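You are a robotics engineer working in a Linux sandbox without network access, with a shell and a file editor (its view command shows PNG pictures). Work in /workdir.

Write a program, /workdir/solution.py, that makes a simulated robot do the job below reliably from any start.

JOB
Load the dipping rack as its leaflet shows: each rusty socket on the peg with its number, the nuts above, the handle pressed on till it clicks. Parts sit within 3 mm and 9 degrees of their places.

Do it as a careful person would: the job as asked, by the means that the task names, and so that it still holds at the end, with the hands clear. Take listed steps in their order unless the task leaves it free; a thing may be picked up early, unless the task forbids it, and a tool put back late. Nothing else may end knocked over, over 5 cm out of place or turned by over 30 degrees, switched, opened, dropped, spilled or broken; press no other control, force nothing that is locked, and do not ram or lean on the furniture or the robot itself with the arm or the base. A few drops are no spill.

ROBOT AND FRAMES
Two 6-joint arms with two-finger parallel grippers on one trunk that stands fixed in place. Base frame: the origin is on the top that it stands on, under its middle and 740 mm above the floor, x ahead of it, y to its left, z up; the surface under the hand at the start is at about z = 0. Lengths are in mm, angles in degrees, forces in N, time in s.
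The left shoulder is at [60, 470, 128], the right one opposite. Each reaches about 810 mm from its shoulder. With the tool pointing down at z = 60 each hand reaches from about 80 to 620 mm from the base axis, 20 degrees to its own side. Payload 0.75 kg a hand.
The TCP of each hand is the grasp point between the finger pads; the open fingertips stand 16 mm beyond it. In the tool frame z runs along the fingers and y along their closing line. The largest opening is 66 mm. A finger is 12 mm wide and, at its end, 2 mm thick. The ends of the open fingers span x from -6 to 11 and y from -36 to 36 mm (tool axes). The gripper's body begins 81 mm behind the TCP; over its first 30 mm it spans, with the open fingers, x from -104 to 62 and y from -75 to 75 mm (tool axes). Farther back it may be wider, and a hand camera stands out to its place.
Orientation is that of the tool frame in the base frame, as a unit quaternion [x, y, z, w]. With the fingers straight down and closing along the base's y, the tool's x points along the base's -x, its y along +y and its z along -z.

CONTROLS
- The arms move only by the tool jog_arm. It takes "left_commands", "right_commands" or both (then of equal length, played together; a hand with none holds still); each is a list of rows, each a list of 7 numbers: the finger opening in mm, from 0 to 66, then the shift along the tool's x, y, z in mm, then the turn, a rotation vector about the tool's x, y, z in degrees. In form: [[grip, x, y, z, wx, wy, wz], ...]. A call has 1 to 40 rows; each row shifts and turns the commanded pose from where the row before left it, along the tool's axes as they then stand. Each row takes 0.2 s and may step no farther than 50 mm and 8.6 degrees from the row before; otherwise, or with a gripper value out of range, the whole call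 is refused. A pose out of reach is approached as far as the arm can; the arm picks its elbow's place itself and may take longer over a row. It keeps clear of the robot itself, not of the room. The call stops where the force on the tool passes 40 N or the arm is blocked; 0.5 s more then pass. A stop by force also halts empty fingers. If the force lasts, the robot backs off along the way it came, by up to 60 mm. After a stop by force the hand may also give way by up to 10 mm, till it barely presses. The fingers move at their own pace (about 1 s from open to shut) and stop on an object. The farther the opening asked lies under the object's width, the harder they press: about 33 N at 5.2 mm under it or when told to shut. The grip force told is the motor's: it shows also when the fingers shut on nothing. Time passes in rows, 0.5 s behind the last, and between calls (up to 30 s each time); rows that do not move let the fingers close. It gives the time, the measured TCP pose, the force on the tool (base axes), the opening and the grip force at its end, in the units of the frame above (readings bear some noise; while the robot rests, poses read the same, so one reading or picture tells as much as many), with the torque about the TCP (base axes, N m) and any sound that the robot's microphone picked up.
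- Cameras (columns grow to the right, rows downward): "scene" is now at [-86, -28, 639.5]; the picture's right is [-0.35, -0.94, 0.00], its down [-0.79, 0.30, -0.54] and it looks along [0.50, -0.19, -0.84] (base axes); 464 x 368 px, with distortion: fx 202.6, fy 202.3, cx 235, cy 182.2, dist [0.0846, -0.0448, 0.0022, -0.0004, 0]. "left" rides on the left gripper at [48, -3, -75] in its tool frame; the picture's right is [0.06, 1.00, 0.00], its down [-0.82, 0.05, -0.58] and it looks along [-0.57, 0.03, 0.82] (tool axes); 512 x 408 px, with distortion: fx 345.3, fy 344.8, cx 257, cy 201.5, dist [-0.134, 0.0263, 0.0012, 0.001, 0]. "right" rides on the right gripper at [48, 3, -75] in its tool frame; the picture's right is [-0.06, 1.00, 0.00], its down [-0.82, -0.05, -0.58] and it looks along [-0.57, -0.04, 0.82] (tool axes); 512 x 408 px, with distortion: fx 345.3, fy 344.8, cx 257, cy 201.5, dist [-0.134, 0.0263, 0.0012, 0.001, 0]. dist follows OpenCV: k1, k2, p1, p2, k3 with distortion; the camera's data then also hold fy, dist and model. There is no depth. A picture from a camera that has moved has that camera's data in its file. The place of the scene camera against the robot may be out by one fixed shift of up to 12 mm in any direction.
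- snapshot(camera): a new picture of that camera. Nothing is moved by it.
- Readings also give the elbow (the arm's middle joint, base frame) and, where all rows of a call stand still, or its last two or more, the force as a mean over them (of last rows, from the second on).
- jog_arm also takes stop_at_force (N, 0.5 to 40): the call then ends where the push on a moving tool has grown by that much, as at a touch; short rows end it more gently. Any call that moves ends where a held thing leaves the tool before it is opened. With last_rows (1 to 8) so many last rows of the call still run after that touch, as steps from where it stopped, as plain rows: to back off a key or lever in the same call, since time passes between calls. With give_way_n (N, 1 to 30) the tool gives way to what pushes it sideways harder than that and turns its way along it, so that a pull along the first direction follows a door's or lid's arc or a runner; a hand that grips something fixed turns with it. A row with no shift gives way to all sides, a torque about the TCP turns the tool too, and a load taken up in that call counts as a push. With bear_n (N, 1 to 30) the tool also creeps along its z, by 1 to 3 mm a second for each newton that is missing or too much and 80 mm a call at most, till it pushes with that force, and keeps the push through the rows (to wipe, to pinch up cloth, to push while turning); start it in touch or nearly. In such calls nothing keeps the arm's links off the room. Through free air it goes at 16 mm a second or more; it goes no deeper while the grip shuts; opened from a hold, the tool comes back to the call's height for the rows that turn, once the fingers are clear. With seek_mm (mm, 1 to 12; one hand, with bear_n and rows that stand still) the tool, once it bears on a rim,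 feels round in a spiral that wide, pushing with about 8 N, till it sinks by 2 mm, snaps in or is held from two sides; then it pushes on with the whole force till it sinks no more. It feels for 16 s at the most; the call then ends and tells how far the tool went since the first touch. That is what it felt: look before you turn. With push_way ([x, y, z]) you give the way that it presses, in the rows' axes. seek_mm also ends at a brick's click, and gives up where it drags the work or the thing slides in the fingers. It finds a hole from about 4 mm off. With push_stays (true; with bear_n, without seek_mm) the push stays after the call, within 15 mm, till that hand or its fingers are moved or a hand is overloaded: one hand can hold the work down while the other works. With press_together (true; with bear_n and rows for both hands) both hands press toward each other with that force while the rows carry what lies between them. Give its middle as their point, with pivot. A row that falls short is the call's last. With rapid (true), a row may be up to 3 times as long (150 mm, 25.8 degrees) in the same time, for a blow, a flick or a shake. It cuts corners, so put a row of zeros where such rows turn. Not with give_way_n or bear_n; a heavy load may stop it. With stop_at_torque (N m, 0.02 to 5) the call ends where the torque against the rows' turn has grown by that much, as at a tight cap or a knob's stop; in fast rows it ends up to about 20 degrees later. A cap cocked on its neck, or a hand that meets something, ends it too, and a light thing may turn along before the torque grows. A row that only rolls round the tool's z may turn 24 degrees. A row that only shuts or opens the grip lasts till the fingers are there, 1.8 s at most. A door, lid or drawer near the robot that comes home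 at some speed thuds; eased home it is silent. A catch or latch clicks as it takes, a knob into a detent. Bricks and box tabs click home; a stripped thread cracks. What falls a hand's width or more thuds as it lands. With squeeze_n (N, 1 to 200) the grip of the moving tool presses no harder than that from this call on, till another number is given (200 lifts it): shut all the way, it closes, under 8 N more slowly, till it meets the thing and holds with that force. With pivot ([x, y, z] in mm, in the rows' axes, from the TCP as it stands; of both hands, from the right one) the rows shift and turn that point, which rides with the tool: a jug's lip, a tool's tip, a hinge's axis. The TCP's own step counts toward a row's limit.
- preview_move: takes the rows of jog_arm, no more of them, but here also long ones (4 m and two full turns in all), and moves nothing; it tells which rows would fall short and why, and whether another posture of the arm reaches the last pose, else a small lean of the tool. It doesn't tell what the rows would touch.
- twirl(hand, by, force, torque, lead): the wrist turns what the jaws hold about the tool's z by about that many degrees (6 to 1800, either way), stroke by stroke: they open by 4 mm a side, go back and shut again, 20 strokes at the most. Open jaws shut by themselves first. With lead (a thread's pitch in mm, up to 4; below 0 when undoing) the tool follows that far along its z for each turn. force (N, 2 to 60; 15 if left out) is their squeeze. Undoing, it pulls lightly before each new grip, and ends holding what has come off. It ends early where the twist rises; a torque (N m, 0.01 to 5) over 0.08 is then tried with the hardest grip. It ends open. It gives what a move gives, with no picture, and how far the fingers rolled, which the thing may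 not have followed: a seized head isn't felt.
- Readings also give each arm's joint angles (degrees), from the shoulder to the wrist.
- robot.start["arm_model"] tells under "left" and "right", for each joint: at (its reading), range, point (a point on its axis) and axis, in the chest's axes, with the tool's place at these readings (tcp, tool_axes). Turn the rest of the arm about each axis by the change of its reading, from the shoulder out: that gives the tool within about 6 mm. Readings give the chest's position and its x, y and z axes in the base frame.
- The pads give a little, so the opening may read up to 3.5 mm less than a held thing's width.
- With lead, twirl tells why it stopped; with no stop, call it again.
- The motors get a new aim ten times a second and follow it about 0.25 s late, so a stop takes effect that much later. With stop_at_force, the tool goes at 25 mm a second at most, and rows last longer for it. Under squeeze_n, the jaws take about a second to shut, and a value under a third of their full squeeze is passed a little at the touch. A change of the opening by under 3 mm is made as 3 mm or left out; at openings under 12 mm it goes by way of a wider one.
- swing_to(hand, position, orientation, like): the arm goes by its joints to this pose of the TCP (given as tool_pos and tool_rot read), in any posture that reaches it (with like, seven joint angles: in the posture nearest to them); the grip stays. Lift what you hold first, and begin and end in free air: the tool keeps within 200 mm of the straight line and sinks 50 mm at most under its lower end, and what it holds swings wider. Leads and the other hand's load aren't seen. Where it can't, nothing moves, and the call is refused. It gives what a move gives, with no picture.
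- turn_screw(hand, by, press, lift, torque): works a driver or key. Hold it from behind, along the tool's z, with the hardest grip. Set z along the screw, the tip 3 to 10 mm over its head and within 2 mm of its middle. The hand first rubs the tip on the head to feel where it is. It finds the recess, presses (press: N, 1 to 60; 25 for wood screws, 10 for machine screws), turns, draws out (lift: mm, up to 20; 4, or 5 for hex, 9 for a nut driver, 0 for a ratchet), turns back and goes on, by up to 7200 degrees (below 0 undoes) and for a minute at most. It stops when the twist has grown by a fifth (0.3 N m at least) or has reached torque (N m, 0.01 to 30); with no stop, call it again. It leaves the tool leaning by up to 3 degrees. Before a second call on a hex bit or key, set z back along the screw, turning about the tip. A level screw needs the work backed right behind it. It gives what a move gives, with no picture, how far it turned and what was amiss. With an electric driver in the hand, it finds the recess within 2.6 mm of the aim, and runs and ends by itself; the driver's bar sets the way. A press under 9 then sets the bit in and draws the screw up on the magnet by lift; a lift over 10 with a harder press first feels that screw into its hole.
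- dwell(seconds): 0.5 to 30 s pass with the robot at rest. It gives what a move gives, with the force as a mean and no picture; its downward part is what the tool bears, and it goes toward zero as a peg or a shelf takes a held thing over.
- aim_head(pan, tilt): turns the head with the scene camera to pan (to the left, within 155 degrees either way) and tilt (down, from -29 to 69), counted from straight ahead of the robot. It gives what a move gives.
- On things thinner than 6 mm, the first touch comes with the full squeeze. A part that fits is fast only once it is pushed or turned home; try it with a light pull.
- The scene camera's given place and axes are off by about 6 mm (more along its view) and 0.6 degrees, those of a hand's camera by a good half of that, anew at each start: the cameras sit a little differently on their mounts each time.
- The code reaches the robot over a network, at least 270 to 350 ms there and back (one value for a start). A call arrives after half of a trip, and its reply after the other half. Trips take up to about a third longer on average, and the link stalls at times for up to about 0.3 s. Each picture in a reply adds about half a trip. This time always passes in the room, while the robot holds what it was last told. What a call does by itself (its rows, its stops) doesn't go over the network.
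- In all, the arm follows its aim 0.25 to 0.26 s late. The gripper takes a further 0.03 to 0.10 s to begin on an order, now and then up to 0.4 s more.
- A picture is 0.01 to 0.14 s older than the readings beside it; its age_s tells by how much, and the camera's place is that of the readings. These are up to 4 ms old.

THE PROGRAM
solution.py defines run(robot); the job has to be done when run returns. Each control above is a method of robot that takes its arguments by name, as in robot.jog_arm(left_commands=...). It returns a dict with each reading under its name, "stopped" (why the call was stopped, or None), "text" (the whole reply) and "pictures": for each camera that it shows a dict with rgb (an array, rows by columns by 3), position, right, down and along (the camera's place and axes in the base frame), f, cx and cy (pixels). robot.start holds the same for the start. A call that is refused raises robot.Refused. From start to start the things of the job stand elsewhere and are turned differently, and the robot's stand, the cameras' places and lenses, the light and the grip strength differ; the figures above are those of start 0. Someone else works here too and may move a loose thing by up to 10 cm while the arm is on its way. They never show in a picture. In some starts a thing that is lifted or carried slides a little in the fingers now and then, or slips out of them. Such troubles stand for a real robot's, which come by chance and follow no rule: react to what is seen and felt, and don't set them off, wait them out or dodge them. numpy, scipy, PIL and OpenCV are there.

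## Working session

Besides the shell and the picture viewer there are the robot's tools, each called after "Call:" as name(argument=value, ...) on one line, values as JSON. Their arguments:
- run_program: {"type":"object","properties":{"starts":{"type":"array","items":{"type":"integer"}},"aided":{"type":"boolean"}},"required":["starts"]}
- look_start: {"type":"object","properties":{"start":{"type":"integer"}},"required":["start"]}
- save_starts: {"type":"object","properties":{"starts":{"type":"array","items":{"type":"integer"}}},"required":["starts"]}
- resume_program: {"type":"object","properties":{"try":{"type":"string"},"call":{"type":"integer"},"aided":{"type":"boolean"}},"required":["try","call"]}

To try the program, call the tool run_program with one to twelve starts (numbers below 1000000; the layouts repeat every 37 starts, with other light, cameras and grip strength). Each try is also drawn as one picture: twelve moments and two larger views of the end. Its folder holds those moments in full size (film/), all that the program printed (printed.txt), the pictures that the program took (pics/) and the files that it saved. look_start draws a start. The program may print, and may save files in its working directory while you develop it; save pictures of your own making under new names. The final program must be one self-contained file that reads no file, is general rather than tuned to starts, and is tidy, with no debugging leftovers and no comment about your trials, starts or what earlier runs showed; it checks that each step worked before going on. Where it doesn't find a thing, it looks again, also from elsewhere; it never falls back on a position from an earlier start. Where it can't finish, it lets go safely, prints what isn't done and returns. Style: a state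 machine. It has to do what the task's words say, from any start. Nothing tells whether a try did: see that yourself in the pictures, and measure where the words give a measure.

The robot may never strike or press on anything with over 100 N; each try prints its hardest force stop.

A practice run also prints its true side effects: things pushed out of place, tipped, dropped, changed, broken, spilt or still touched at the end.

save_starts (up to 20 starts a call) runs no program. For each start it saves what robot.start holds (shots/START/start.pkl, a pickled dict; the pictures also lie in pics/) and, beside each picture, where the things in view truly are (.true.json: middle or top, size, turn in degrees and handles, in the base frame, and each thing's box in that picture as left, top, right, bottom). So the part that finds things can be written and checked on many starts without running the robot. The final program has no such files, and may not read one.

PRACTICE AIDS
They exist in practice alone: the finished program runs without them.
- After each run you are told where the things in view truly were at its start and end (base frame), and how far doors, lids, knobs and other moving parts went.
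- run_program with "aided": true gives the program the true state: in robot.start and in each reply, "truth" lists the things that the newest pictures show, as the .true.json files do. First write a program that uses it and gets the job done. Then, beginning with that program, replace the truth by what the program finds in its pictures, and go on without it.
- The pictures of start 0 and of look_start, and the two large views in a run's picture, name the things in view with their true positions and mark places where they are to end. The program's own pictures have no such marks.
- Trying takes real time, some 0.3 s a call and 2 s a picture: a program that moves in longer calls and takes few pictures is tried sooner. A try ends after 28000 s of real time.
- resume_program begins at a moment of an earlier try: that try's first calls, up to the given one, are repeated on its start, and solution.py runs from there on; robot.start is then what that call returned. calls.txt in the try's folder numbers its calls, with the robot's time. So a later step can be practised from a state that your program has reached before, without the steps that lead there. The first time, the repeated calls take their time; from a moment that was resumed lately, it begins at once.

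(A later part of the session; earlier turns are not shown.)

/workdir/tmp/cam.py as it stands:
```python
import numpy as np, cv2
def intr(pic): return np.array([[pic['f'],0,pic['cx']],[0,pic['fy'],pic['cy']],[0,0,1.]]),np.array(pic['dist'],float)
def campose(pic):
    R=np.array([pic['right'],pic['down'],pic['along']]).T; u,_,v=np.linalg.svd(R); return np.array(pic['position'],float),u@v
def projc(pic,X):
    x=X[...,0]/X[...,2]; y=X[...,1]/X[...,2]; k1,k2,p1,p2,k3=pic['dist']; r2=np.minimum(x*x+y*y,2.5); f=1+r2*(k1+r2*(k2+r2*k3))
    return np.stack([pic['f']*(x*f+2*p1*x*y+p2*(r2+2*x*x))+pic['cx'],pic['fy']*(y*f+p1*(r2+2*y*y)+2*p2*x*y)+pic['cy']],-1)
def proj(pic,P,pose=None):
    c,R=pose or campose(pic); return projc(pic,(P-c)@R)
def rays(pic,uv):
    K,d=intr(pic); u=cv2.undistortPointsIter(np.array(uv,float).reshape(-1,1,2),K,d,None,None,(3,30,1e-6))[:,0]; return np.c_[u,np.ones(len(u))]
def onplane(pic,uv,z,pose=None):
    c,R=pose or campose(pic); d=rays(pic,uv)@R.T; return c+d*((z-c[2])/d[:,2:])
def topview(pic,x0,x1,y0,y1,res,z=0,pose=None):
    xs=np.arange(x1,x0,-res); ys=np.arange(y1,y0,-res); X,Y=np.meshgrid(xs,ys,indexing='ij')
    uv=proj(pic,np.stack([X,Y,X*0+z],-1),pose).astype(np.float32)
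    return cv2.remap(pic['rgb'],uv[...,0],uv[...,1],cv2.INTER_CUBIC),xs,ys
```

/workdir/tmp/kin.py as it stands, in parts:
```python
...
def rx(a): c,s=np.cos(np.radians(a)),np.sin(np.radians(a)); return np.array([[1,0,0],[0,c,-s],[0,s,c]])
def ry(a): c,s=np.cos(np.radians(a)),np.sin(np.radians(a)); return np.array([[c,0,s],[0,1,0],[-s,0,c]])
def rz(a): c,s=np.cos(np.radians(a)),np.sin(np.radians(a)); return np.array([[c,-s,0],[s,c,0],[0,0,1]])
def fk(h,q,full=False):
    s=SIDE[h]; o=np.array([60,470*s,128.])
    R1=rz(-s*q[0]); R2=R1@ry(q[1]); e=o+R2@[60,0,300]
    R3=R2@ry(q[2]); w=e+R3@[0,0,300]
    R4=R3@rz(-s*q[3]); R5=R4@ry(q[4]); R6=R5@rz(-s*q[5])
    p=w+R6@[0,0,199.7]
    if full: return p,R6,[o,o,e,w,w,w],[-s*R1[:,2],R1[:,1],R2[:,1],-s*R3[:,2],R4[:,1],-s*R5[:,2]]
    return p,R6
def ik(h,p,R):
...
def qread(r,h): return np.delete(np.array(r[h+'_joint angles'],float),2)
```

View /workdir/tmp/m.png

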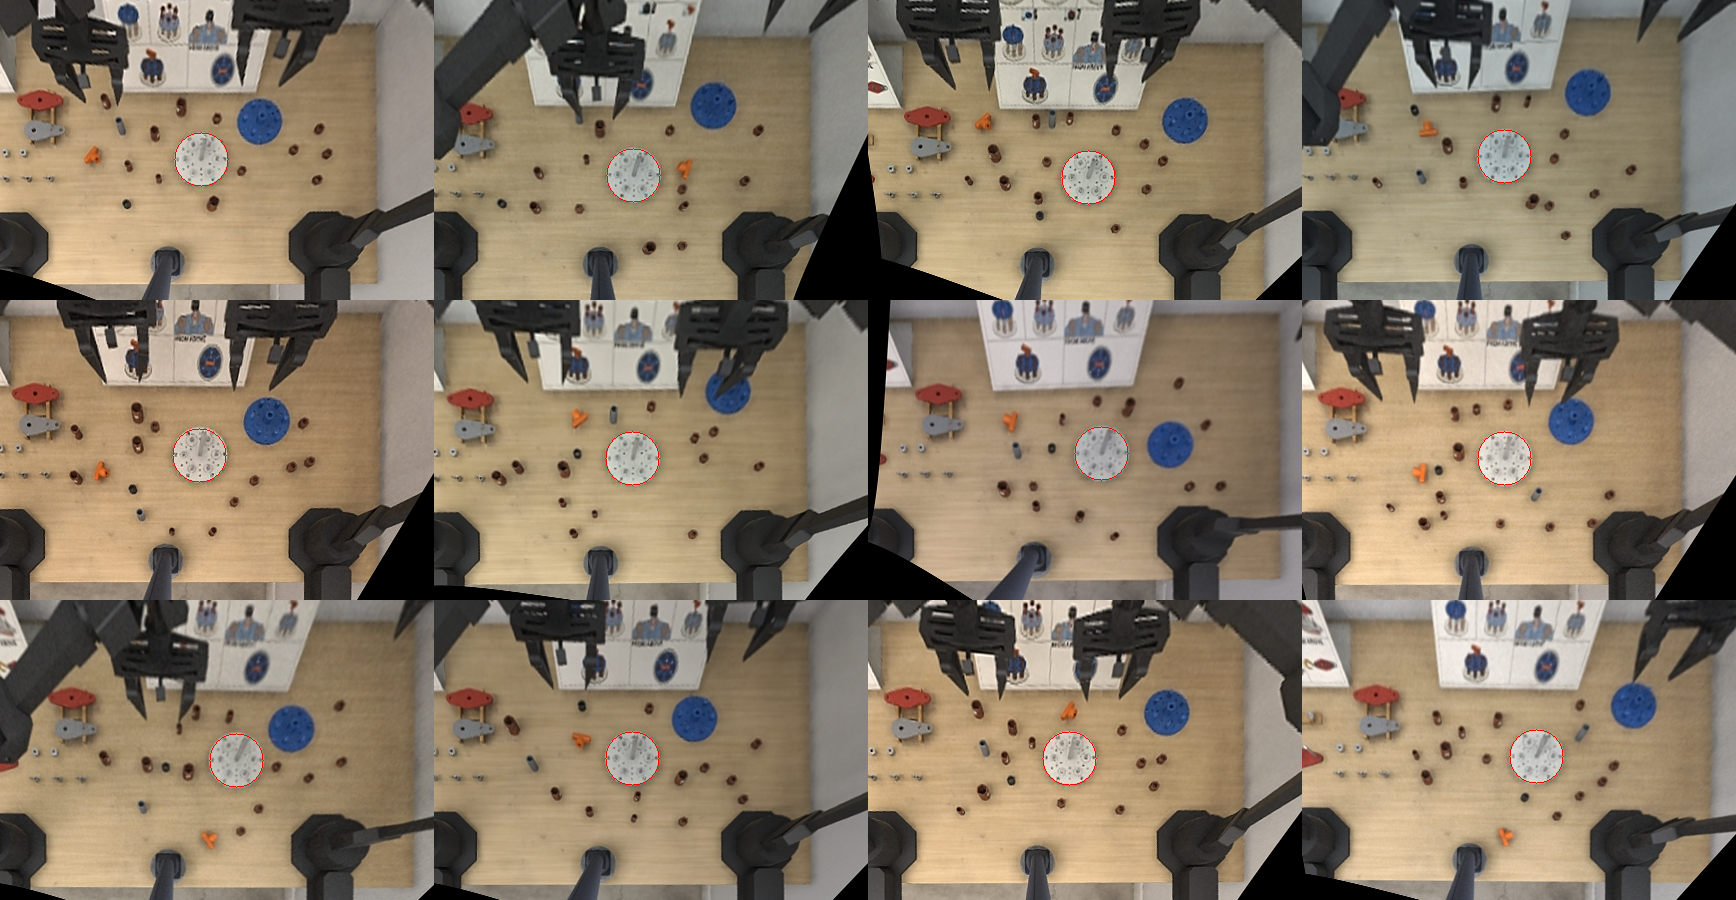

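```bash
cd /workdir; cat > tmp/xl.py <<'E'
import numpy as np, os, pickle
from scipy.spatial.transform import Rotation as Rot
from kin import *
np.set_printoptions(precision=2,suppress=True,linewidth=160)
def pose(r,h): return np.array(r[h+'_tool_pos']), Rot.from_quat(r[h+'_tool_rot']).as_matrix()
def rv(R): return np.degrees(Rot.from_matrix(R).as_rotvec())
def ori(yaw=0,pitch=0,roll=0): return rz(yaw)@ry(-pitch)@rx(roll)@ry(180)
def ok(h,p,R):
    q=ik(h,np.array(p,float),R)
    if q is None: return False
    return q[2]>20 and q[1]<66 and 15<q[4]<122 and abs(q[5])<170 and abs(q[3])<100 and 470+(300*np.sin(np.radians(-q[1])))*np.sin(np.radians(q[0]))<545
def torows(path,g):
    return [[float(v) for v in [g,*(a[1].T@(b[0]-a[0])),*rv(a[1].T@b[1])]] for a,b in zip(path,path[1:])]
class X:
    def __init__(s,robot):
        s.robot=robot; s.r=robot.start; s.cmd={h:pose(s.r,h) for h in ('left','right')}; s.log=[]; s.g={'left':66,'right':66}
    def go(s,h,p,R,g=None,hold=0,step=30,quiet=False,lin=False,**kw):
        if g is not None: s.g[h]=g
        p=np.array(p,float); p0,R0=s.cmd[h]
        if lin:
            w=rv(R0.T@R); n=int(max(1,np.ceil(np.linalg.norm(p-p0)/step),np.ceil(np.linalg.norm(w)/7)))
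            path=[(p0+(p-p0)*t,R0@Rot.from_rotvec(w*t,degrees=True).as_matrix()) for t in np.linspace(0,1,n+1)]
        else:
            a,b=ik(h,p0,R0),ik(h,p,R)
            for n in range(1,200):
                path=[fk(h,a+(b-a)*t) for t in np.linspace(0,1,n+1)]
                rs=np.array(torows(path,0))
                if np.linalg.norm(rs[:,1:4],axis=1).max()<step and np.linalg.norm(rs[:,4:],axis=1).max()<8: break
        rs=torows(path,s.g[h])+[[s.g[h],0,0,0,0,0,0]]*hold
        for i in range(0,len(rs),40): s.r=r=s.robot.jog_arm(**{h+'_commands':rs[i:i+40]},**kw)
        s.cmd[h]=(p,R)
        pm,Rm=pose(r,h)
        if r['stopped']: s.cmd[h]=(pm,Rm)
        if not quiet: print('GO',h,p,'err',pm-p,rv(Rm@R.T),'dq',qread(r,h)-ik(h,p,R),r['stopped'],r[h+'_wrist_force'],r[h+'_finger_gap'],r['clock'])
        return r
    def snap(s,cam,tag=''):
        r=s.robot.snapshot(camera=cam); p=r['pictures'][cam]
        s.log.append(dict(cam=cam,tag=tag,pic=p,r={k:v for k,v in s.r.items() if k not in('pictures','text')},truth=r.get('truth'),cmd=dict(s.cmd)))
        return p
    def lookat(s,h,tgt,R,d):
        return np.array(tgt,float)-R@(np.array([-.57,0,.82])*d+[48,0,-75])
    def save(s): pickle.dump(s.log,open('log.pkl','wb'))
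def startno(): return int(os.getcwd().split('start')[-1].split('_')[0])
E
cat > solution.py <<'E'
import sys; sys.path.insert(0,'/workdir/tmp')
from xl import *
def run(robot):
    x=X(robot)
    B=np.array([*pickle.load(open('/workdir/tmp/bases.pkl','rb'))[startno()%37],0.])
    x.go('left',[330,350,250],ori(-25))
    rng=np.random.default_rng(0)
    yaw=50; n=0
    while n<36:
        y=np.clip(yaw+rng.uniform(-70,70),-110,210)
        Q=ori(y,rng.uniform(-15,5),rng.uniform(-8,8))
        p=x.lookat('right',B,Q,rng.uniform(230,330))+rng.uniform(-15,15,3)
        if p[2]<140 or not ok('right',p,Q): continue
        yaw=y; n+=1
        x.go('right',p,Q,hold=2); x.snap('right','base')
    Q=ori(50); p=x.lookat('right',B,Q,270)
    x.go('right',p,Q,hold=2); x.snap('right','small')
    for ax in range(3):
        for d in (2,2,2,2,2,-2,-2,-2,-2,-2):
            p=p+np.eye(3)[ax]*d
            x.go('right',p,Q,lin=True); x.snap('right','small')
    x.go('right',[350,-420,250],ori(10))
    yaw=-60; n=0
    while n<16:
        y=np.clip(yaw+rng.uniform(-40,40),-130,-10)
        Q=ori(y,rng.uniform(-5,20),rng.uniform(-8,8))
        p=x.lookat('left',B,Q,rng.uniform(230,380))+rng.uniform(-15,15,3)
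        if p[2]<140 or not ok('left',p,Q): continue
        yaw=y; n+=1
        x.go('left',p,Q,hold=2); x.snap('left','base')
    x.save()
E
```

```text
(no output)
```

Call:
run_program(starts=[0,1,2])

```text
start 0: the program ran to its end; ended at 201 s after 168 calls; force stops 0; side effects: none; picture: runs/006_start0/film.png
truly, at the start (base frame, mm): rusty size twelve socket middle [260.0, 28.0, 13.0], turned -160.0 degrees; rusty size fourteen socket middle [298.0, 119.0, 14.0], turned 33.0 degrees; rusty size seventeen socket middle [493.0, 187.0, 15.0], turned -98.0 degrees; rusty size nineteen socket middle [394.0, 39.0, 16.0], turned 145.0 degrees; rusty size twenty-two socket middle [472.0, -40.0, 17.0], turned -135.0 degrees; rusty size twenty-four socket middle [182.0, -134.0, 18.0], turned -32.0 degrees; long grey tube middle [412.0, 140.0, 22.0], turned -83.0 degrees; blue peg deck middle [440.0, -280.0, 13.0], turned -90.0 degrees; big rusty nut middle [259.0, -452.0, 7.0], turned -42.0 degrees; big rusty nut middle [351.0, -381.0, 7.0], turned 146.0 degrees; big rusty nut middle [338.0, -483.0, 7.0], turned -148.0 degrees; big rusty nut middle [414.0, -459.0, 7.0], turned 74.0 degrees; big rusty nut middle [447.0, -149.0, 7.0], turned -65.0 degrees; big rusty nut middle [287.0, -224.0, 7.0], turned -69.0 degrees; short black collar middle [187.0, 126.0, 7.0], turned -62.0 degrees; orange lifting handle middle [329.0, 226.0, 12.0], turned 141.0 degrees
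truly, at the end (base frame, mm): rusty size twelve socket middle [260.0, 28.0, 13.0], turned -160.0 degrees; rusty size fourteen socket middle [298.0, 119.0, 14.0], turned 33.0 degrees; rusty size seventeen socket middle [493.0, 187.0, 15.0], turned -98.0 degrees; rusty size nineteen socket middle [394.0, 39.0, 16.0], turned 145.0 degrees; rusty size twenty-two socket middle [472.0, -40.0, 17.0], turned -135.0 degrees; rusty size twenty-four socket middle [182.0, -134.0, 18.0], turned -32.0 degrees; long grey tube middle [412.0, 140.0, 22.0], turned -83.0 degrees; blue peg deck middle [440.0, -280.0, 13.0], turned -90.0 degrees; big rusty nut middle [259.0, -452.0, 7.0], turned -42.0 degrees; big rusty nut middle [351.0, -381.0, 7.0], turned 146.0 degrees; big rusty nut middle [338.0, -483.0, 7.0], turned -148.0 degrees; big rusty nut middle [414.0, -459.0, 7.0], turned 74.0 degrees; big rusty nut middle [447.0, -149.0, 7.0], turned -65.0 degrees; big rusty nut middle [287.0, -224.0, 7.0], turned -69.0 degrees; short black collar middle [187.0, 126.0, 7.0], turned -62.0 degrees; orange lifting handle middle [329.0, 226.0, 12.0], turned 141.0 degrees
 350. -420.  250.] err [-0.4  0.4 -7.3] [ 0.39  0.84 -0.24] dq [-0.28  0.4   0.92  0.5  -0.62 -0.08] None [-0.7, 0.7, -3.3] 65.9 157.9
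GO left [188.21   4.91 209.12] err [-1.51  0.99  0.68] [ 0.17 -0.11  0.04] dq [ 0.17 -0.09 -0.02 -0.13  0.25  0.16] None [-0.8, 5.6, -1.6] 65.9 162.5
GO left [243.    56.31 156.2 ] err [ 0.6  -0.21 -5.5 ] [ 1.17 -0.11  0.25] dq [ 0.26  1.03 -0.49 -0.78  0.54  0.7 ] None [3.1, -5.7, 0.9] 65.9 165.2
GO left [176.7   41.97 141.88] err [ 0.9  -1.97  5.62] [-1.05 -0.54 -0.09] dq [ 0.06 -0.45 -0.28 -0.43 -0.26  0.17] None [0.4, -0.5, 1.4] 65.9 167.6
GO left [256.14  26.41 222.25] err [0.66 1.49 1.25] [ 0.24 -0.27  0.22] dq [ 0.07 -0.05 -0.12 -0.46  0.33  0.12] None [-4.0, 7.6, -4.5] 65.9 170.5
GO left [300.25  53.7  158.86] err [ 0.95 -0.1  -6.96] [1.01 0.36 0.3 ] dq [-0.02  1.08 -0.31 -0.27  0.34  0.35] None [3.1, -6.7, 0.8] 65.9 173.2
GO left [278.35  12.53 187.33] err [1.85 1.07 0.57] [ 0.14 -0.2   0.14] dq [-0.21  0.12 -0.32 -0.25  0.25 -0.12] None [-4.4, 8.3, -4.4] 65.9 175.8
GO left [273.97  57.44 156.68] err [ 1.83 -0.94 -6.28] [0.88 0.63 0.64] dq [-0.11  1.31 -0.75  0.05  0.53  0.41] None [4.0, -6.8, 0.4] 65.9 178.3
GO left [323.09  37.29 184.59] err [-0.39  0.61  1.51] [-0.1  -0.14  0.39] dq [ 0.08 -0.19  0.1  -0.21 -0.13  0.3 ] None [-4.9, 7.2, -3.7] 65.9 180.7
GO left [321.87  13.36 182.93] err [1.83 0.54 1.67] [ 0.   -0.27  0.07] dq [-0.08  0.29 -0.73 -0.29  0.35 -0.12] None [-3.5, 6.4, -2.8] 65.9 182.8
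GO left [266.77  81.63 180.62] err [ 2.63 -0.93 -5.42] [ 0.66 -0.09 -0.24] dq [-0.01  1.02 -0.38 -0.42  0.03 -0.28] None [3.7, -5.9, 1.6] 65.9 185.6
GO left [303.27 100.68 175.73] err [ 0.83 -0.78 -4.53] [0.54 0.28 0.25] dq [ 0.03  0.85 -0.28 -0.12  0.15  0.21] None [3.3, -5.3, 1.3] 65.9 188.0
GO left [389.47  85.21 186.36] err [0.73 0.79 0.24] [-0.1  -0.26  0.54] dq [-0.03 -0.22  0.41 -0.15 -0.45  0.31] None [-5.5, 6.0, -3.2] 65.9 190.7
GO left [384.27   8.55 164.32] err [-0.67 -0.45  1.48] [-0.1   0.09 -0.05] dq [ 0.07  0.15 -0.37  0.1   0.24  0.04] None [-6.1, 8.8, -4.2] 65.9 193.3
GO left [404.35  10.43 171.29] err [2.35 0.67 1.71] [0.03 0.03 0.38] dq [-0.24  1.28 -2.64 -0.1   1.52  0.18] None [-5.2, 8.5, -2.6] 65.9 195.3
GO left [375.73  56.86 140.6 ] err [ 1.27 -0.96 -9.6 ] [ 1.05  0.44 -0.18] dq [ 0.14  1.49 -0.77 -0.4   0.34 -0.02] None [6.1, -7.0, 0.6] 65.9 197.8
GO left [372.17  39.57 191.8 ] err [ 2.13 -0.47  0.7 ] [-0.41  0.05  0.15] dq [-0.28  1.67 -3.21  0.39  1.38  0.13] None [1.7, -1.8, 0.9] 65.9 200.2

start 1: the program ran to its end; ended at 184 s after 168 calls; force stops 0; side effects: none; picture: runs/006_start1/film.png
truly, at the start (base frame, mm): rusty size twelve socket middle [314.0, 40.0, 13.0], turned -162.0 degrees; rusty size fourteen socket middle [176.0, -247.0, 14.0], turned 94.0 degrees; rusty size seventeen socket middle [273.0, 181.0, 15.0], turned 134.0 degrees; rusty size nineteen socket middle [171.0, 191.0, 16.0], turned 141.0 degrees; rusty size twenty-two socket middle [401.0, 0.0, 17.0], turned 171.0 degrees; rusty size twenty-four socket middle [51.0, -143.0, 18.0], turned 2.0 degrees; long grey tube middle [438.0, 62.0, 22.0], turned -169.0 degrees; blue peg deck middle [482.0, -341.0, 13.0], turned -20.0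 degrees; big rusty nut middle [171.0, 63.0, 7.0], turned 0.0 degrees; big rusty nut middle [406.0, -209.0, 7.0], turned -105.0 degrees; big rusty nut middle [230.0, -245.0, 7.0], turned 8.0 degrees; big rusty nut middle [61.0, -245.0, 7.0], turned 112.0 degrees; big rusty nut middle [406.0, -474.0, 7.0], turned 151.0 degrees; big rusty nut middle [255.0, -433.0, 7.0], turned 41.0 degrees; short black collar middle [186.0, 293.0, 7.0], turned 152.0 degrees; orange lifting handle middle [291.0, -249.0, 12.0], turned -16.0 degrees
truly, at the end (base frame, mm): rusty size twelve socket middle [314.0, 40.0, 13.0], turned -162.0 degrees; rusty size fourteen socket middle [176.0, -247.0, 14.0], turned 94.0 degrees; rusty size seventeen socket middle [273.0, 181.0, 15.0], turned 134.0 degrees; rusty size nineteen socket middle [171.0, 191.0, 16.0], turned 141.0 degrees; rusty size twenty-two socket middle [401.0, 0.0, 17.0], turned 171.0 degrees; rusty size twenty-four socket middle [51.0, -143.0, 18.0], turned 2.0 degrees; long grey tube middle [438.0, 62.0, 22.0], turned -169.0 degrees; blue peg deck middle [482.0, -341.0, 13.0], turned -20.0 degrees; big rusty nut middle [171.0, 63.0, 7.0], turned 0.0 degrees; big rusty nut middle [406.0, -209.0, 7.0], turned -105.0 degrees; big rusty nut middle [230.0, -245.0, 7.0], turned 8.0 degrees; big rusty nut middle [61.0, -245.0, 7.0], turned 112.0 degrees; big rusty nut middle [406.0, -474.0, 7.0], turned 151.0 degrees; big rusty nut middle [255.0, -433.0, 7.0], turned 41.0 degrees; short black collar middle [186.0, 293.0, 7.0], turned 152.0 degrees; orange lifting handle middle [291.0, -249.0, 12.0], turned -16.0 degrees
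 250.] err [ 0.3 -0.3 -6.5] [0.   1.27 0.1 ] dq [-0.18  0.9   0.32  0.2   0.08 -0.38] None [1.0, 1.5, -1.4] 66.0 143.5
GO left [140.21  10.91 209.12] err [-2.41  2.29  2.18] [-0.08 -0.16 -0.22] dq [ 0.26 -0.54  0.31 -0.05  0.07  0.08] None [-1.1, 6.9, -3.3] 66.0 148.1
GO left [195.    62.31 156.2 ] err [-0.2   0.09 -3.6 ] [ 0.49 -0.18  0.13] dq [ 0.22  0.46  0.03 -0.5  -0.1   0.3 ] None [2.4, -5.5, 0.5] 66.0 150.5
GO left [128.7   47.97 141.88] err [1.   2.63 1.72] [-0.35 -0.33  0.04] dq [ 0.02 -0.64  0.55 -0.39 -0.13  0.31] None [1.1, 5.9, -1.6] 66.0 152.7
GO left [175.5  -46.82 171.51] err [0.7  1.42 3.59] [-0.16 -0.46  0.04] dq [ 0.08 -0.4   0.01 -0.41  0.11  0.05] None [-1.9, 11.3, -3.4] 66.0 155.5
GO left [165.43  -2.   222.25] err [ 0.37 -2.1  -6.95] [ 0.75 -0.    0.3 ] dq [ 0.06  1.1  -0.43 -0.07  0.09  0.31] None [1.2, -10.9, 2.5] 66.0 157.8
GO left [193.31  43.9  158.86] err [ 0.99 -2.5  -3.66] [0.24 0.1  0.1 ] dq [-0.04  0.93 -0.57  0.04 -0.03  0.07] None [1.9, -7.2, 0.3] 66.0 160.2
GO left [186.95  -2.47 187.33] err [-1.15  2.77  1.87] [-0.3  -0.51 -0.2 ] dq [ 0.2  -0.92  1.09 -0.3  -0.59 -0.15] None [-1.6, 7.8, -1.4] 66.0 162.6
GO left [173.2   36.95 156.68] err [ 1.1   0.25 -5.18] [ 0.34 -0.09  0.27] dq [-0.05  0.6   0.25 -0.24 -0.32  0.34] None [1.1, -6.8, 1.3] 66.0 164.8
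GO left [224.15  32.73 184.59] err [0.25 3.57 2.51] [-0.4  -0.26  0.36] dq [-0.15 -0.92  0.91 -0.13 -0.42  0.13] None [-2.4, 6.9, -1.7] 66.0 167.0
GO left [365.93  94.67 213.08] err [-1.13  3.73  0.92] [-0.33  0.21  0.23] dq [-0.36 -0.9   1.44  0.35 -0.6  -0.19] None [-6.1, 5.5, -2.9] 66.0 169.8
GO left [314.27   9.82 182.93] err [-1.27  0.98  3.77] [-0.35  0.06 -0.28] dq [ 0.05 -0.57  0.34  0.12 -0.05 -0.37] None [-6.7, 10.7, -3.5] 66.0 172.2
GO left [274.53  96.56 180.62] err [-0.43  0.04 -4.12] [ 0.35  0.23 -0.19] dq [ 0.01  0.39  0.22  0.01 -0.18 -0.11] None [2.9, -5.7, 1.9] 66.0 174.8
GO left [320.65 102.03 175.73] err [-1.25  2.27  1.07] [0.08 0.18 0.29] dq [-0.05 -0.31  0.25  0.04  0.27  0.19] None [-4.5, 5.5, -3.0] 66.0 177.0
GO left [394.94  59.16 186.36] err [-0.04  1.24  3.04] [-0.11  0.17  0.27] dq [-0.11  0.04 -0.51  0.07  0.49  0.27] None [-7.6, 7.7, -5.3] 66.0 179.4
GO left [336.6   14.34 164.32] err [ 0.5  -1.74 -7.62] [ 0.43  0.58 -0.14] dq [-0.04  1.16 -0.54  0.28  0.11 -0.27] None [5.3, -9.6, 2.1] 66.0 181.6
GO left [341.64  28.4  200.06] err [-0.84  0.4   2.64] [-0.53  0.13  0.03] dq [-0.07 -0.34  0.01  0.35 -0.04 -0.04] None [-6.1, 9.6, -2.8] 66.0 183.8

start 2: the program ran to its end; ended at 189 s after 168 calls; force stops 0; side effects: none; picture: runs/006_start2/film.png
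truly, at the start (base frame, mm): rusty size twelve socket middle [257.0, 208.0, 13.0], turned 30.0 degrees; rusty size fourteen socket middle [445.0, -93.0, 14.0], turned -97.0 degrees; rusty size seventeen socket middle [435.0, 7.0, 15.0], turned 68.0 degrees; rusty size nineteen socket middle [203.0, 0.0, 16.0], turned -148.0 degrees; rusty size twenty-two socket middle [247.0, 99.0, 17.0], turned 142.0 degrees; rusty size twenty-four socket middle [335.0, 131.0, 18.0], turned 42.0 degrees; long grey tube middle [436.0, -40.0, 22.0], turned -91.0 degrees; blue peg deck middle [450.0, -446.0, 13.0], turned 170.0 degrees; big rusty nut middle [318.0, -25.0, 7.0], turned 55.0 degrees; big rusty nut middle [117.0, -234.0, 7.0], turned 112.0 degrees; big rusty nut middle [375.0, -321.0, 7.0], turned -154.0 degrees; big rusty nut middle [324.0, -377.0, 7.0], turned 19.0 degrees; big rusty nut middle [416.0, -235.0, 7.0], turned 88.0 degrees; big rusty nut middle [237.0, -328.0, 7.0], turned 31.0 degrees; short black collar middle [155.0, -5.0, 7.0], turned -105.0 degrees; orange lifting handle middle [432.0, 162.0, 12.0], turned 132.0 degrees
truly, at the end (base frame, mm): rusty size twelve socket middle [257.0, 208.0, 13.0], turned 30.0 degrees; rusty size fourteen socket middle [445.0, -93.0, 14.0], turned -97.0 degrees; rusty size seventeen socket middle [435.0, 7.0, 15.0], turned 68.0 degrees; rusty size nineteen socket middle [203.0, 0.0, 16.0], turned -148.0 degrees; rusty size twenty-two socket middle [247.0, 99.0, 17.0], turned 142.0 degrees; rusty size twenty-four socket middle [335.0, 131.0, 18.0], turned 42.0 degrees; long grey tube middle [436.0, -40.0, 22.0], turned -91.0 degrees; blue peg deck middle [450.0, -446.0, 13.0], turned 170.0 degrees; big rusty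 nut middle [318.0, -25.0, 7.0], turned 55.0 degrees; big rusty nut middle [117.0, -234.0, 7.0], turned 112.0 degrees; big rusty nut middle [375.0, -321.0, 7.0], turned -154.0 degrees; big rusty nut middle [324.0, -377.0, 7.0], turned 19.0 degrees; big rusty nut middle [416.0, -235.0, 7.0], turned 88.0 degrees; big rusty nut middle [237.0, -328.0, 7.0], turned 31.0 degrees; short black collar middle [155.0, -5.0, 7.0], turned -105.0 degrees; orange lifting handle middle [432.0, 162.0, 12.0], turned 132.0 degrees
0.] err [-2.2  0.7 -2.1] [ 0.33  0.14 -0.02] dq [-0.08 -0.3   0.62  0.4  -0.32 -0.08] None [-4.3, -1.1, -4.7] 66.0 147.8
GO left [211.55 -46.47 185.93] err [-3.35  1.67  0.37] [ 0.02 -0.23 -0.16] dq [ 0.35 -0.94  1.67 -0.22 -0.65  0.1 ] None [-2.2, 9.5, -4.0] 66.0 152.7
GO left [150.06 -32.6  209.12] err [ 0.94 -0.9  -9.52] [ 1.28 -0.36 -0.24] dq [ 0.17  1.21 -0.24 -0.55  0.32 -0.23] None [2.6, -10.8, 3.6] 66.0 155.2
GO left [212.41  11.4  156.2 ] err [ 2.89  0.7  -6.2 ] [ 1.12 -0.29  0.29] dq [-0.09  0.99 -0.31 -0.77  0.35  0.33] None [2.4, -6.4, 0.3] 66.0 157.7
GO left [145.07   6.59 141.88] err [ 0.33 -0.89 -5.68] [ 0.66 -0.35 -0.18] dq [ 0.05  0.86 -0.18 -0.32  0.06 -0.2 ] None [0.4, -5.9, -0.4] 66.0 159.9
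GO left [222.46 -21.45 222.25] err [ 1.64 -1.15  1.05] [ 0.06 -0.43  0.25] dq [ 0.07  1.05 -2.16 -0.44  1.07  0.04] None [0.9, -4.1, 2.8] 66.0 162.8
GO left [271.04  -3.13 158.86] err [ 0.26 -2.17 -8.16] [ 1.16 -0.07  0.12] dq [ 0.28  1.5  -0.92 -0.68  0.54  0.54] None [3.6, -7.8, 1.9] 66.0 165.3
GO left [243.57 -40.67 187.33] err [ 1.53 -0.33 -0.23] [ 0.21 -0.41 -0.35] dq [ 0.07  1.22 -2.32 -0.47  1.24 -0.29] None [-0.2, 2.5, -0.4] 66.0 167.8
GO left [243.43   5.44 156.68] err [ 1.67 -0.14 -7.58] [1.21 0.27 0.53] dq [-0.05  1.34 -0.69 -0.33  0.63  0.42] None [2.6, -8.0, -0.3] 66.0 170.1
GO left [290.2  -20.79 184.59] err [0.1  1.29 1.91] [-0.07 -0.34  0.14] dq [ 0.03 -0.42  0.41 -0.33 -0.13  0.05] None [-4.2, 9.6, -4.2] 66.0 172.3
GO left [238.47  31.01 180.62] err [ 0.43 -2.01 -7.42] [ 1.19  0.13 -0.01] dq [ 0.23  1.33 -0.64 -0.32  0.38  0.19] None [3.2, -7.4, 0.6] 66.0 174.8
GO left [280.    44.1  175.73] err [-0.   -1.3  -7.53] [0.96 0.05 0.2 ] dq [ 0.27  0.98 -0.17 -0.52 -0.15  0.37] None [3.4, -5.8, 0.6] 66.0 177.1
GO left [361.72  15.36 186.36] err [-0.32 -0.66  0.64] [ 0.09 -0.29  0.24] dq [ 0.15  0.12 -0.4  -0.27  0.11  0.32] None [1.9, -2.5, 2.7] 66.0 179.6
GO left [282.79  10.75 140.6 ] err [ 0.01 -2.05 -9.1 ] [ 0.84  0.39 -0.06] dq [ 0.12  1.37 -0.54 -0.14  0.12  0.06] None [3.5, -7.6, 0.1] 66.0 182.1
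GO left [282.24 -11.08 191.8 ] err [ 2.46 -0.62  2.2 ] [ 0.13 -0.55 -0.16] dq [-0.01  1.08 -2.35 -0.42  1.21 -0.25] None [-0.4, -0.3, 1.5] 66.0 184.4
GO left [225.98  34.22 165.64] err [ 2.32 -0.52 -7.54] [1.01 0.   0.09] dq [-0.06  1.17 -0.4  -0.42  0.09  0.05] None [3.2, -5.2, 0.3] 66.0 186.8
GO left [243.93  33.48 152.91] err [ 1.27 -0.58  2.19] [-0.19 -0.36  0.25] dq [ 0.01  0.07 -0.5  -0.37  0.12  0.34] None [0.8, -1.4, 1.4] 66.0 188.7
```

```bash
cd /workdir; ls runs
```

```text
002_start1
004_start0
005_start0
006_start0
006_start1
006_start2
```

```bash
cd /workdir; cat > tmp/t3.py <<'E'
import sys,pickle,json; sys.path.insert(0,'/workdir/tmp')
from cam import *
from scipy.optimize import least_squares
from scipy.spatial.transform import Rotation as Rot
np.set_printoptions(precision=2,suppress=True,linewidth=160)
def load(f):
    p=json.load(open(f+'.json')); p['rgb']=cv2.imread(f+'.png')[:,:,::-1].copy(); return p
def fit(pic,obs,c0,z,fix):
    uv=np.array([(511-((x+.5)/1.8-.5),407-((y+.5)/1.8-.5)) for a,k,x,y in obs])
    c,R=campose(pic)
    def res(v):
        r=[v[6],fix,v[7]]
        P=np.array([[r[k]*np.cos(np.radians(a)),r[k]*np.sin(np.radians(a)),z] for a,k,x,y in obs])
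        return (proj(pic,P,(v[:3],Rot.from_rotvec(v[3:6]).as_matrix()@R))-uv).ravel()
    s=least_squares(res,[*(c-c0),0,0,0,30,60]); print(s.x[:3]+c0-c,np.degrees(s.x[3:6]),s.x[6:],np.abs(s.fun).max())
    return s.x[:3],Rot.from_rotvec(s.x[3:6]).as_matrix()@R
pic=load('runs/004_start0/pics/017_right')
obs=[(180,0,1322,451),(180,1,1327,495),(180,2,1332,539),(240,0,1386,404),(240,1,1426,419),(240,2,1465,436),(300,0,1376,330),(300,1,1407,307),(300,2,1438,285),(0,2,1297,231),(60,0,1241,345),(60,1,1204,330),(60,2,1168,314),(120,0,1247,420),(120,1,1211,445),(120,2,1175,471)]
po=fit(pic,[(a,k,x-921,y) for a,k,x,y in obs],np.array([323,-103,0]),5,46)
im,xs,ys=topview(pic,-90,90,-90,90,.2,5,po)
pic2=load('runs/004_start0/pics/022_right')
obs=[(180,0,1346,1250),(180,1,1354,1314),(180,2,1363,1384),(240,0,1438,1186),(240,1,1497,1205),(240,2,1557,1226),(300,0,1418,1096),(300,1,1458,1070),(300,2,1496,1046),(0,1,1319,1027),(0,2,1315,993),(60,0,1237,1115),(60,1,1190,1098),(60,2,1144,1082),(120,0,1239,1209),(120,1,1184,1244),(120,2,1127,1280)]
po2=fit(pic2,[(a,k,x-921,y-734) for a,k,x,y in obs],np.array([440,-280,0]),5,46)
im2,xs,ys=topview(pic2,-90,90,-90,90,.2,5,po2)
o=[]
for m in (im,im2):
    m=m[:,:,::-1].copy()
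    for t in range(0,900,50):
        for u in range(0,900,50): cv2.circle(m,(t,u),1,(0,0,255),-1)
    o.append(m)
cv2.imwrite('tmp/m.png',np.hstack(o))
E
python3 tmp/t3.py
```

```text
[  1.6    0.97 -11.21] [-2.83 -1.87 -4.89] [30.03 61.91] 0.4724504097662816
[-1.36  2.18 -2.36] [-1.2  -1.47 -4.49] [29.95 62.02] 0.40713558541310135
```

View /workdir/tmp/m.png

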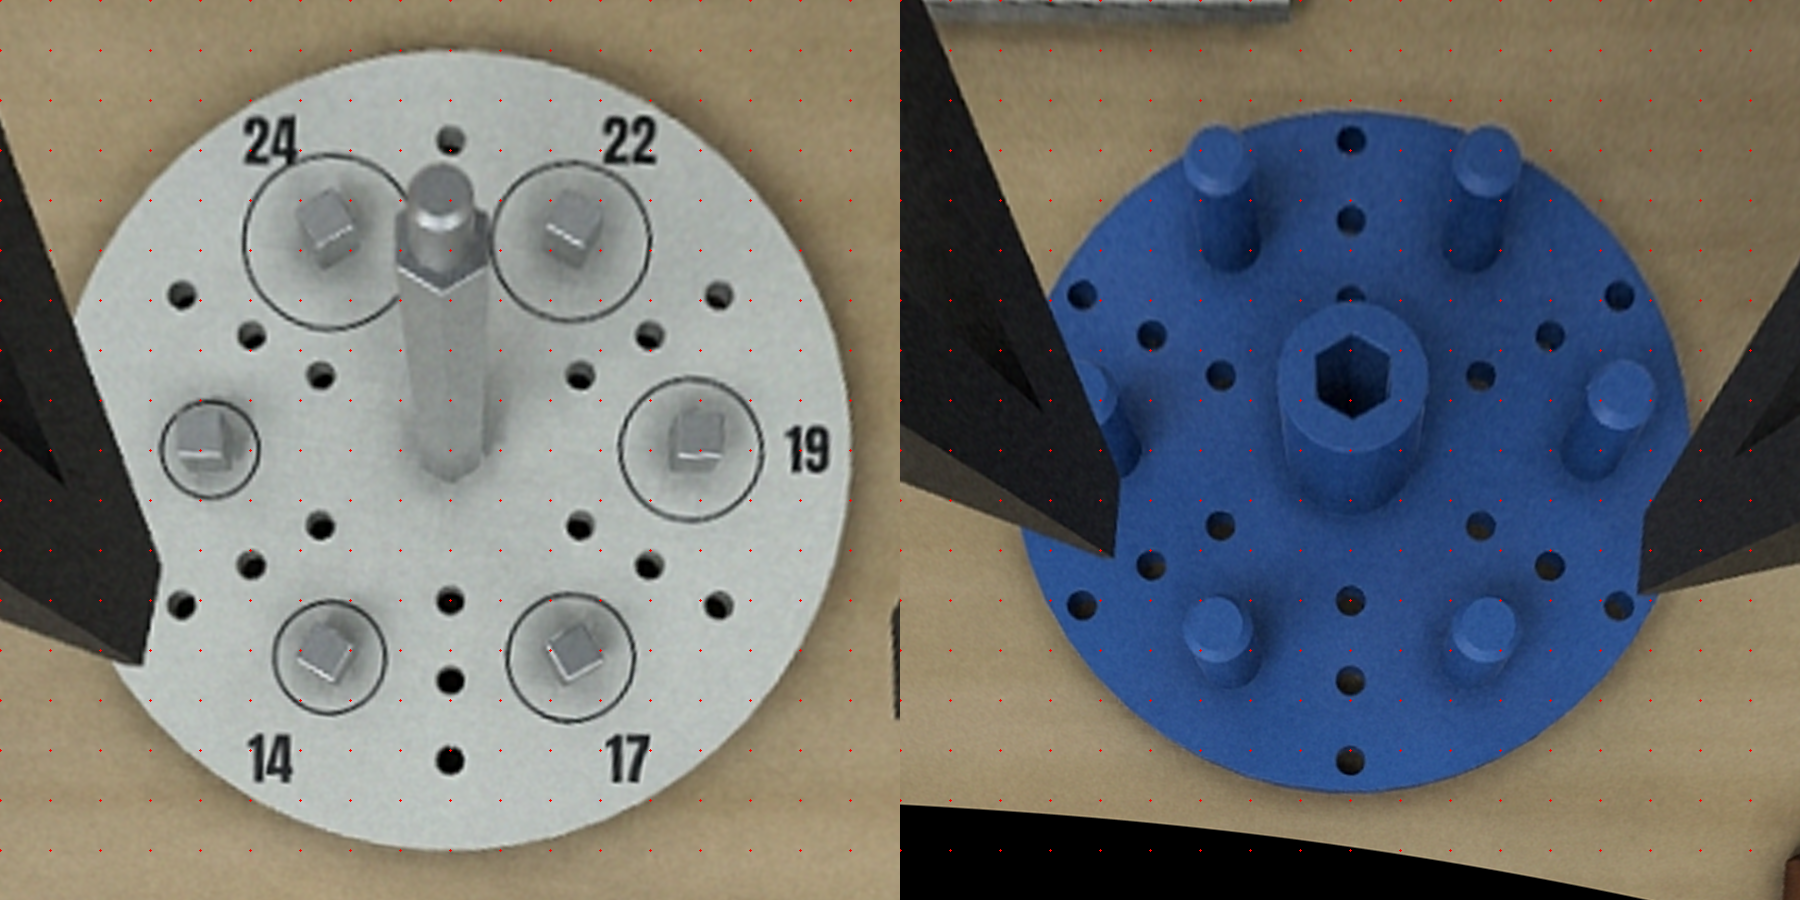

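```bash
cd /workdir
cat > tmp/fit.py <<'E'
import numpy as np, cv2
from cam import *
from kin import rz
from scipy.spatial.transform import Rotation as Rot
def polar(r,a,z=0.):
    a=np.radians(np.asarray(a,float)); return np.stack(np.broadcast_arrays(r*np.cos(a),r*np.sin(a),z),-1)
HOLES=np.concatenate([polar(r,np.arange(6)*60) for r in (30,46,62)])
def circle(c,r,n):
    a=np.arange(n)*360/n; return np.asarray(c,float)+polar(r,a),polar(1,a)
def sample(img,uv):
    sh=uv.shape[:-1]; u=uv.reshape(-1,sh[-1],2).astype(np.float32)
    o=cv2.remap(img,u[...,0],u[...,1],cv2.INTER_CUBIC,borderMode=cv2.BORDER_REPLICATE); return o.reshape(sh+img.shape[2:])
def gray(pic): return pic['rgb'].astype(np.float32).mean(2)
def darkmask(pic):
    g=cv2.GaussianBlur(pic['rgb'].astype(np.float32).max(2),(0,0),1.5)
    m=cv2.morphologyEx((g<85).astype(np.uint8),cv2.MORPH_OPEN,np.ones((19,19),np.uint8))
    m[:2]=m[-2:]=0
    return cv2.dilate(m,np.ones((9,9),np.uint8))>0
def moved(pose,v):
    c,R=pose; D=Rot.from_rotvec(v[3:6]).as_matrix(); return D@c+v[:3],D@R
def search(pic,img,mask,pose,P,N,kind,reach):
    uv=proj(pic,P,pose); T=np.cross([0,0,1.],N); t=proj(pic,P+.1*T,pose)-uv; n=np.stack([t[:,1],-t[:,0]],1); n/=np.linalg.norm(n,axis=1)[:,None]
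    n*=np.sign(((proj(pic,P+.1*N,pose)-uv)*n).sum(1))[:,None]
    s=np.arange(-reach-2,reach+2.01,.5); v=sample(img,uv[:,None]+s[:,None]*n[:,None])
    step=v[:,5:-3]-v[:,3:-5]; step=v[:,6:-2]-v[:,2:-6]; line=(v[:,8:]+v[:,:-8])/2-v[:,4:-4]
    d=np.where(kind[:,None]==0,line,step*kind[:,None]); s=s[4:-4]
    k=np.clip((d*np.exp(-.5*(s/reach)**2)).argmax(1),1,len(s)-2); i=np.arange(len(P))
    k=np.clip(k+(d[i,k+1]>d[i,k])-1*(d[i,k-1]>d[i,k]),1,len(s)-2)
    a,b,c=d[i,k-1],d[i,k],d[i,k+1]
    off=s[k]+.5*np.clip((a-c)/(2*np.minimum(a-2*b+c,-1e-6)),-1,1)
    H,W=img.shape; iu=np.round(uv).astype(int); ins=(iu[:,0]>3)&(iu[:,0]<W-4)&(iu[:,1]>3)&(iu[:,1]<H-4)
    ins[ins]&=~mask[iu[ins,1],iu[ins,0]]
    return uv+off[:,None]*n,n,b,ins&(b>=a)&(b>=c)&(b>6),ins
RING={24:17.4,12:9.8,14:11.3,17:12.8,19:14.3,22:15.8}
def basemodel(rings=(24,12,14,17,19,22),rh=3.,rr=80.,RING=RING):
    L=[(*circle(h,rh,12),1) for h in HOLES]+[(*circle([0,0,0],rr,120),-1)]
    if rings: L+=[(*circle(polar(48,30+60*k),RING[s],32),0) for k,s in enumerate(rings)]
    return np.concatenate([l[0] for l in L]),np.concatenate([l[1] for l in L]),np.concatenate([np.full(len(l[0]),l[2]) for l in L]),np.concatenate([np.full(len(l[0]),i) for i,l in enumerate(L)])
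def refine(pic,img,mask,pose,model,reaches=(5,3,2,2)):
    P,N,kind,grp=model
    for reach in reaches:
        tg,n,st,good,ins=search(pic,img,mask,pose,P,N,kind,reach)
        for it in range(3):
            f=lambda v:((proj(pic,P,moved(pose,v))-tg)*n).sum(1)
            r=f(np.zeros(6)); J=np.stack([(f(e*1e-4)-r)/1e-4 for e in np.eye(6)],1)
            w=good/(1+(r/(.2*reach))**2)*np.minimum(st/30,1)
            A=J.T@(J*w[:,None])+np.diag([1e-3]*3+[30]*3)
            pose=moved(pose,-np.linalg.solve(A,J.T@(w*r)))
    r=((proj(pic,P,pose)-tg)*n).sum(1)
    return pose,r,good,ins
def coarse(pic,mask,centre,z,span=45):
    S=span+66; res=1.
    g=np.log(gray(pic)+15); xs=np.arange(-S,S+.1,res); X,Y=np.meshgrid(xs,xs,indexing='ij')
    uv=proj(pic,np.stack([X+centre[0],Y+centre[1],X*0+z],-1)); t=sample(g,uv)
    bad=cv2.remap(mask.astype(np.uint8),uv[...,0].astype(np.float32),uv[...,1].astype(np.float32),0,borderValue=1)
    t=cv2.GaussianBlur(t,(0,0),1.3)
    ring=np.min([np.roll(t,(int(round(p[0])),int(round(p[1]))),(0,1)) for p in polar(5.5,np.arange(12)*30)],0)
    spot=np.clip(ring-t,0,None)*(bad==0)
    pk=np.argwhere((spot==cv2.dilate(spot,np.ones((7,7))))&(spot>.15))
    pts=xs[pk]
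    dm=np.ones(t.shape,np.uint8); dm[tuple(pk.T)]=0; near=np.exp(-.5*(cv2.distanceTransform(dm,cv2.DIST_L2,3)/3)**2)
    best=(0,)
    for a in range(0,60,3):
        H=np.round(HOLES@rz(a).T).astype(int)
        sc=sum(near[66+h[0]:66+h[0]+2*span+1,66+h[1]:66+h[1]+2*span+1] for h in H)
        k=np.unravel_index(sc.argmax(),sc.shape)
        if sc[k]>best[0]: best=(sc[k],a,np.array([centre[0]+k[0]-span,centre[1]+k[1]-span,z]))
    _,a,o=best; c,R=campose(pic); pose=(rz(a).T@(c-o),rz(a).T@R)
    puv=proj(pic,np.c_[pts+centre[:2],np.full(len(pts),z)])
    for tol in (6,5,3,2):
        Q=onplane(pic,puv,0,pose); D=np.linalg.norm(Q[:,None]-HOLES,axis=2); m=D.min(1)<tol; Hh=HOLES[D.argmin(1)[m]]
        for it in range(2):
            f=lambda v:(proj(pic,Hh,moved(pose,v))-puv[m]).ravel()
            r=f(np.zeros(6)); J=np.stack([(f(e*1e-4)-r)/1e-4 for e in np.eye(6)],1)
            pose=moved(pose,-np.linalg.solve(J.T@J+np.diag([1e-3]*3+[300]*3),J.T@r))
    return pose,m.sum()
def findbase(pic,centre):
    img=gray(pic); mask=darkmask(pic)
    pose,n=coarse(pic,mask,centre,5)
    pose,r,good,ins=refine(pic,img,mask,pose,basemodel(None),(4,3))
    M=basemodel(); sc=[]
    for k in range(6):
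        p=(rz(60*k)@pose[0],rz(60*k)@pose[1]); tg,nn,st,good,ins=search(pic,img,mask,p,*M[:3],1.5); sc.append((st*good)[M[2]==0].sum())
    k=np.argmax(sc); pose=(rz(60*k)@pose[0],rz(60*k)@pose[1])
    pose,r,good,ins=refine(pic,img,mask,pose,M,(3,2,2))
    return pose,r,good,ins,n,np.sort(sc)[-2:]
E
cat > tmp/t4.py <<'E'
import sys,pickle,json; sys.path.insert(0,'/workdir/tmp')
from fit import *
np.set_printoptions(precision=2,suppress=True,linewidth=160)
B=pickle.load(open('tmp/bases.pkl','rb'))
for s in (0,1,2):
    L=pickle.load(open(f'runs/006_start{s}/log.pkl','rb')); out=[]; G=[]
    for e in L:
        pic=e['pic']
        pose,r,good,ins,n,sc=findbase(pic,np.array(B[s],float))
        c,R=campose(pic); Rb=R@pose[1].T; ob=c-Rb@pose[0]
        inl=good&(abs(r)<1)
        out.append((e['cam'],e['tag'],e['r'],pose,inl.sum()/ins.sum(),np.sqrt((r[inl]**2).mean()),campose(pic),e['cmd']))
        M=basemodel(); G.append([np.median((r*pose[0][2]/345)[good&(M[3]==g)]) if (good&(M[3]==g)).sum()>5 else np.nan for g in range(25)])
        if s==0 and len(out)%5==0: print(e['cam'],e['tag'],n,sc.round(0),'%.2f %.2f'%out[-1][4:6],ob,Rot.from_matrix(Rb).as_rotvec(degrees=True))
    print(np.nanmedian(G,0)[16:], 'min inl',np.sort([o[4] for o in out])[:4])
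    pickle.dump(out,open(f'tmp/pnp{s}.pkl','wb'))
E
time python3 tmp/t4.py
```

```text
right base 16 [ 1838. 14914.] 0.93 0.23 [299.38 -91.26  16.45] [1.63 2.1  4.98]
right base 18 [ 3499. 11825.] 0.97 0.24 [ 315.04 -116.66   15.48] [-0.44  1.87  5.26]
right base 18 [  562. 15731.] 0.97 0.24 [ 322.29 -109.98   14.52] [0.2  1.31 5.09]
right base 18 [ 2071. 12105.] 0.95 0.23 [300.78 -92.29   8.6 ] [-0.28  2.05  4.76]
right base 15 [ 3148. 12368.] 0.92 0.24 [ 316.75 -115.33   14.71] [1.01 0.76 5.59]
right base 18 [ 1501. 14992.] 0.97 0.25 [ 321.64 -109.62   14.01] [1.13 1.05 5.39]
right base 18 [  720. 14035.] 0.96 0.24 [ 303.4  -109.57   16.81] [0.55 2.59 4.89]
right small 16 [ 1084. 17122.] 0.93 0.24 [304.64 -92.78  12.5 ] [0.59 2.   4.69]
right small 16 [  689. 16893.] 0.93 0.24 [304.67 -93.1   12.62] [0.52 1.94 4.7 ]
right small 17 [  767. 16550.] 0.94 0.25 [304.8  -92.43  12.27] [0.57 1.96 4.71]
right small 17 [  584. 16378.] 0.94 0.25 [304.93 -92.64  12.43] [0.5  2.   4.72]
right small 17 [  595. 15333.] 0.93 0.24 [304.23 -92.6   12.46] [0.61 2.05 4.68]
right small 17 [  659. 16031.] 0.93 0.24 [304.32 -92.58  12.4 ] [0.54 2.   4.7 ]
left base 17 [2327. 4019.] 0.94 0.35 [324.76 -76.11   0.69] [-0.23  3.58  3.5 ]
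left base 18 [1650. 5691.] 0.95 0.45 [319.76 -95.74  17.62] [-1.39  3.64  2.16]
left base 15 [1343. 6720.] 0.88 0.49 [ 320.66 -101.26   21.74] [-1.64  3.75  1.82]
[0.16 0.15 0.   0.03 0.15 0.2  0.12 0.18 0.01] min inl [0.86 0.88 0.89 0.9 ]
[ 0.34  0.29 -0.01  0.04  0.17  0.21  0.14  0.2   0.03] min inl [0.9 0.9 0.9 0.9]
[ 0.25  0.22 -0.01  0.03  0.14  0.2   0.13  0.18  0.01] min inl [0.89 0.91 0.91 0.91]
real	0m22.027s
user	0m19.081s
sys	0m0.766s
```

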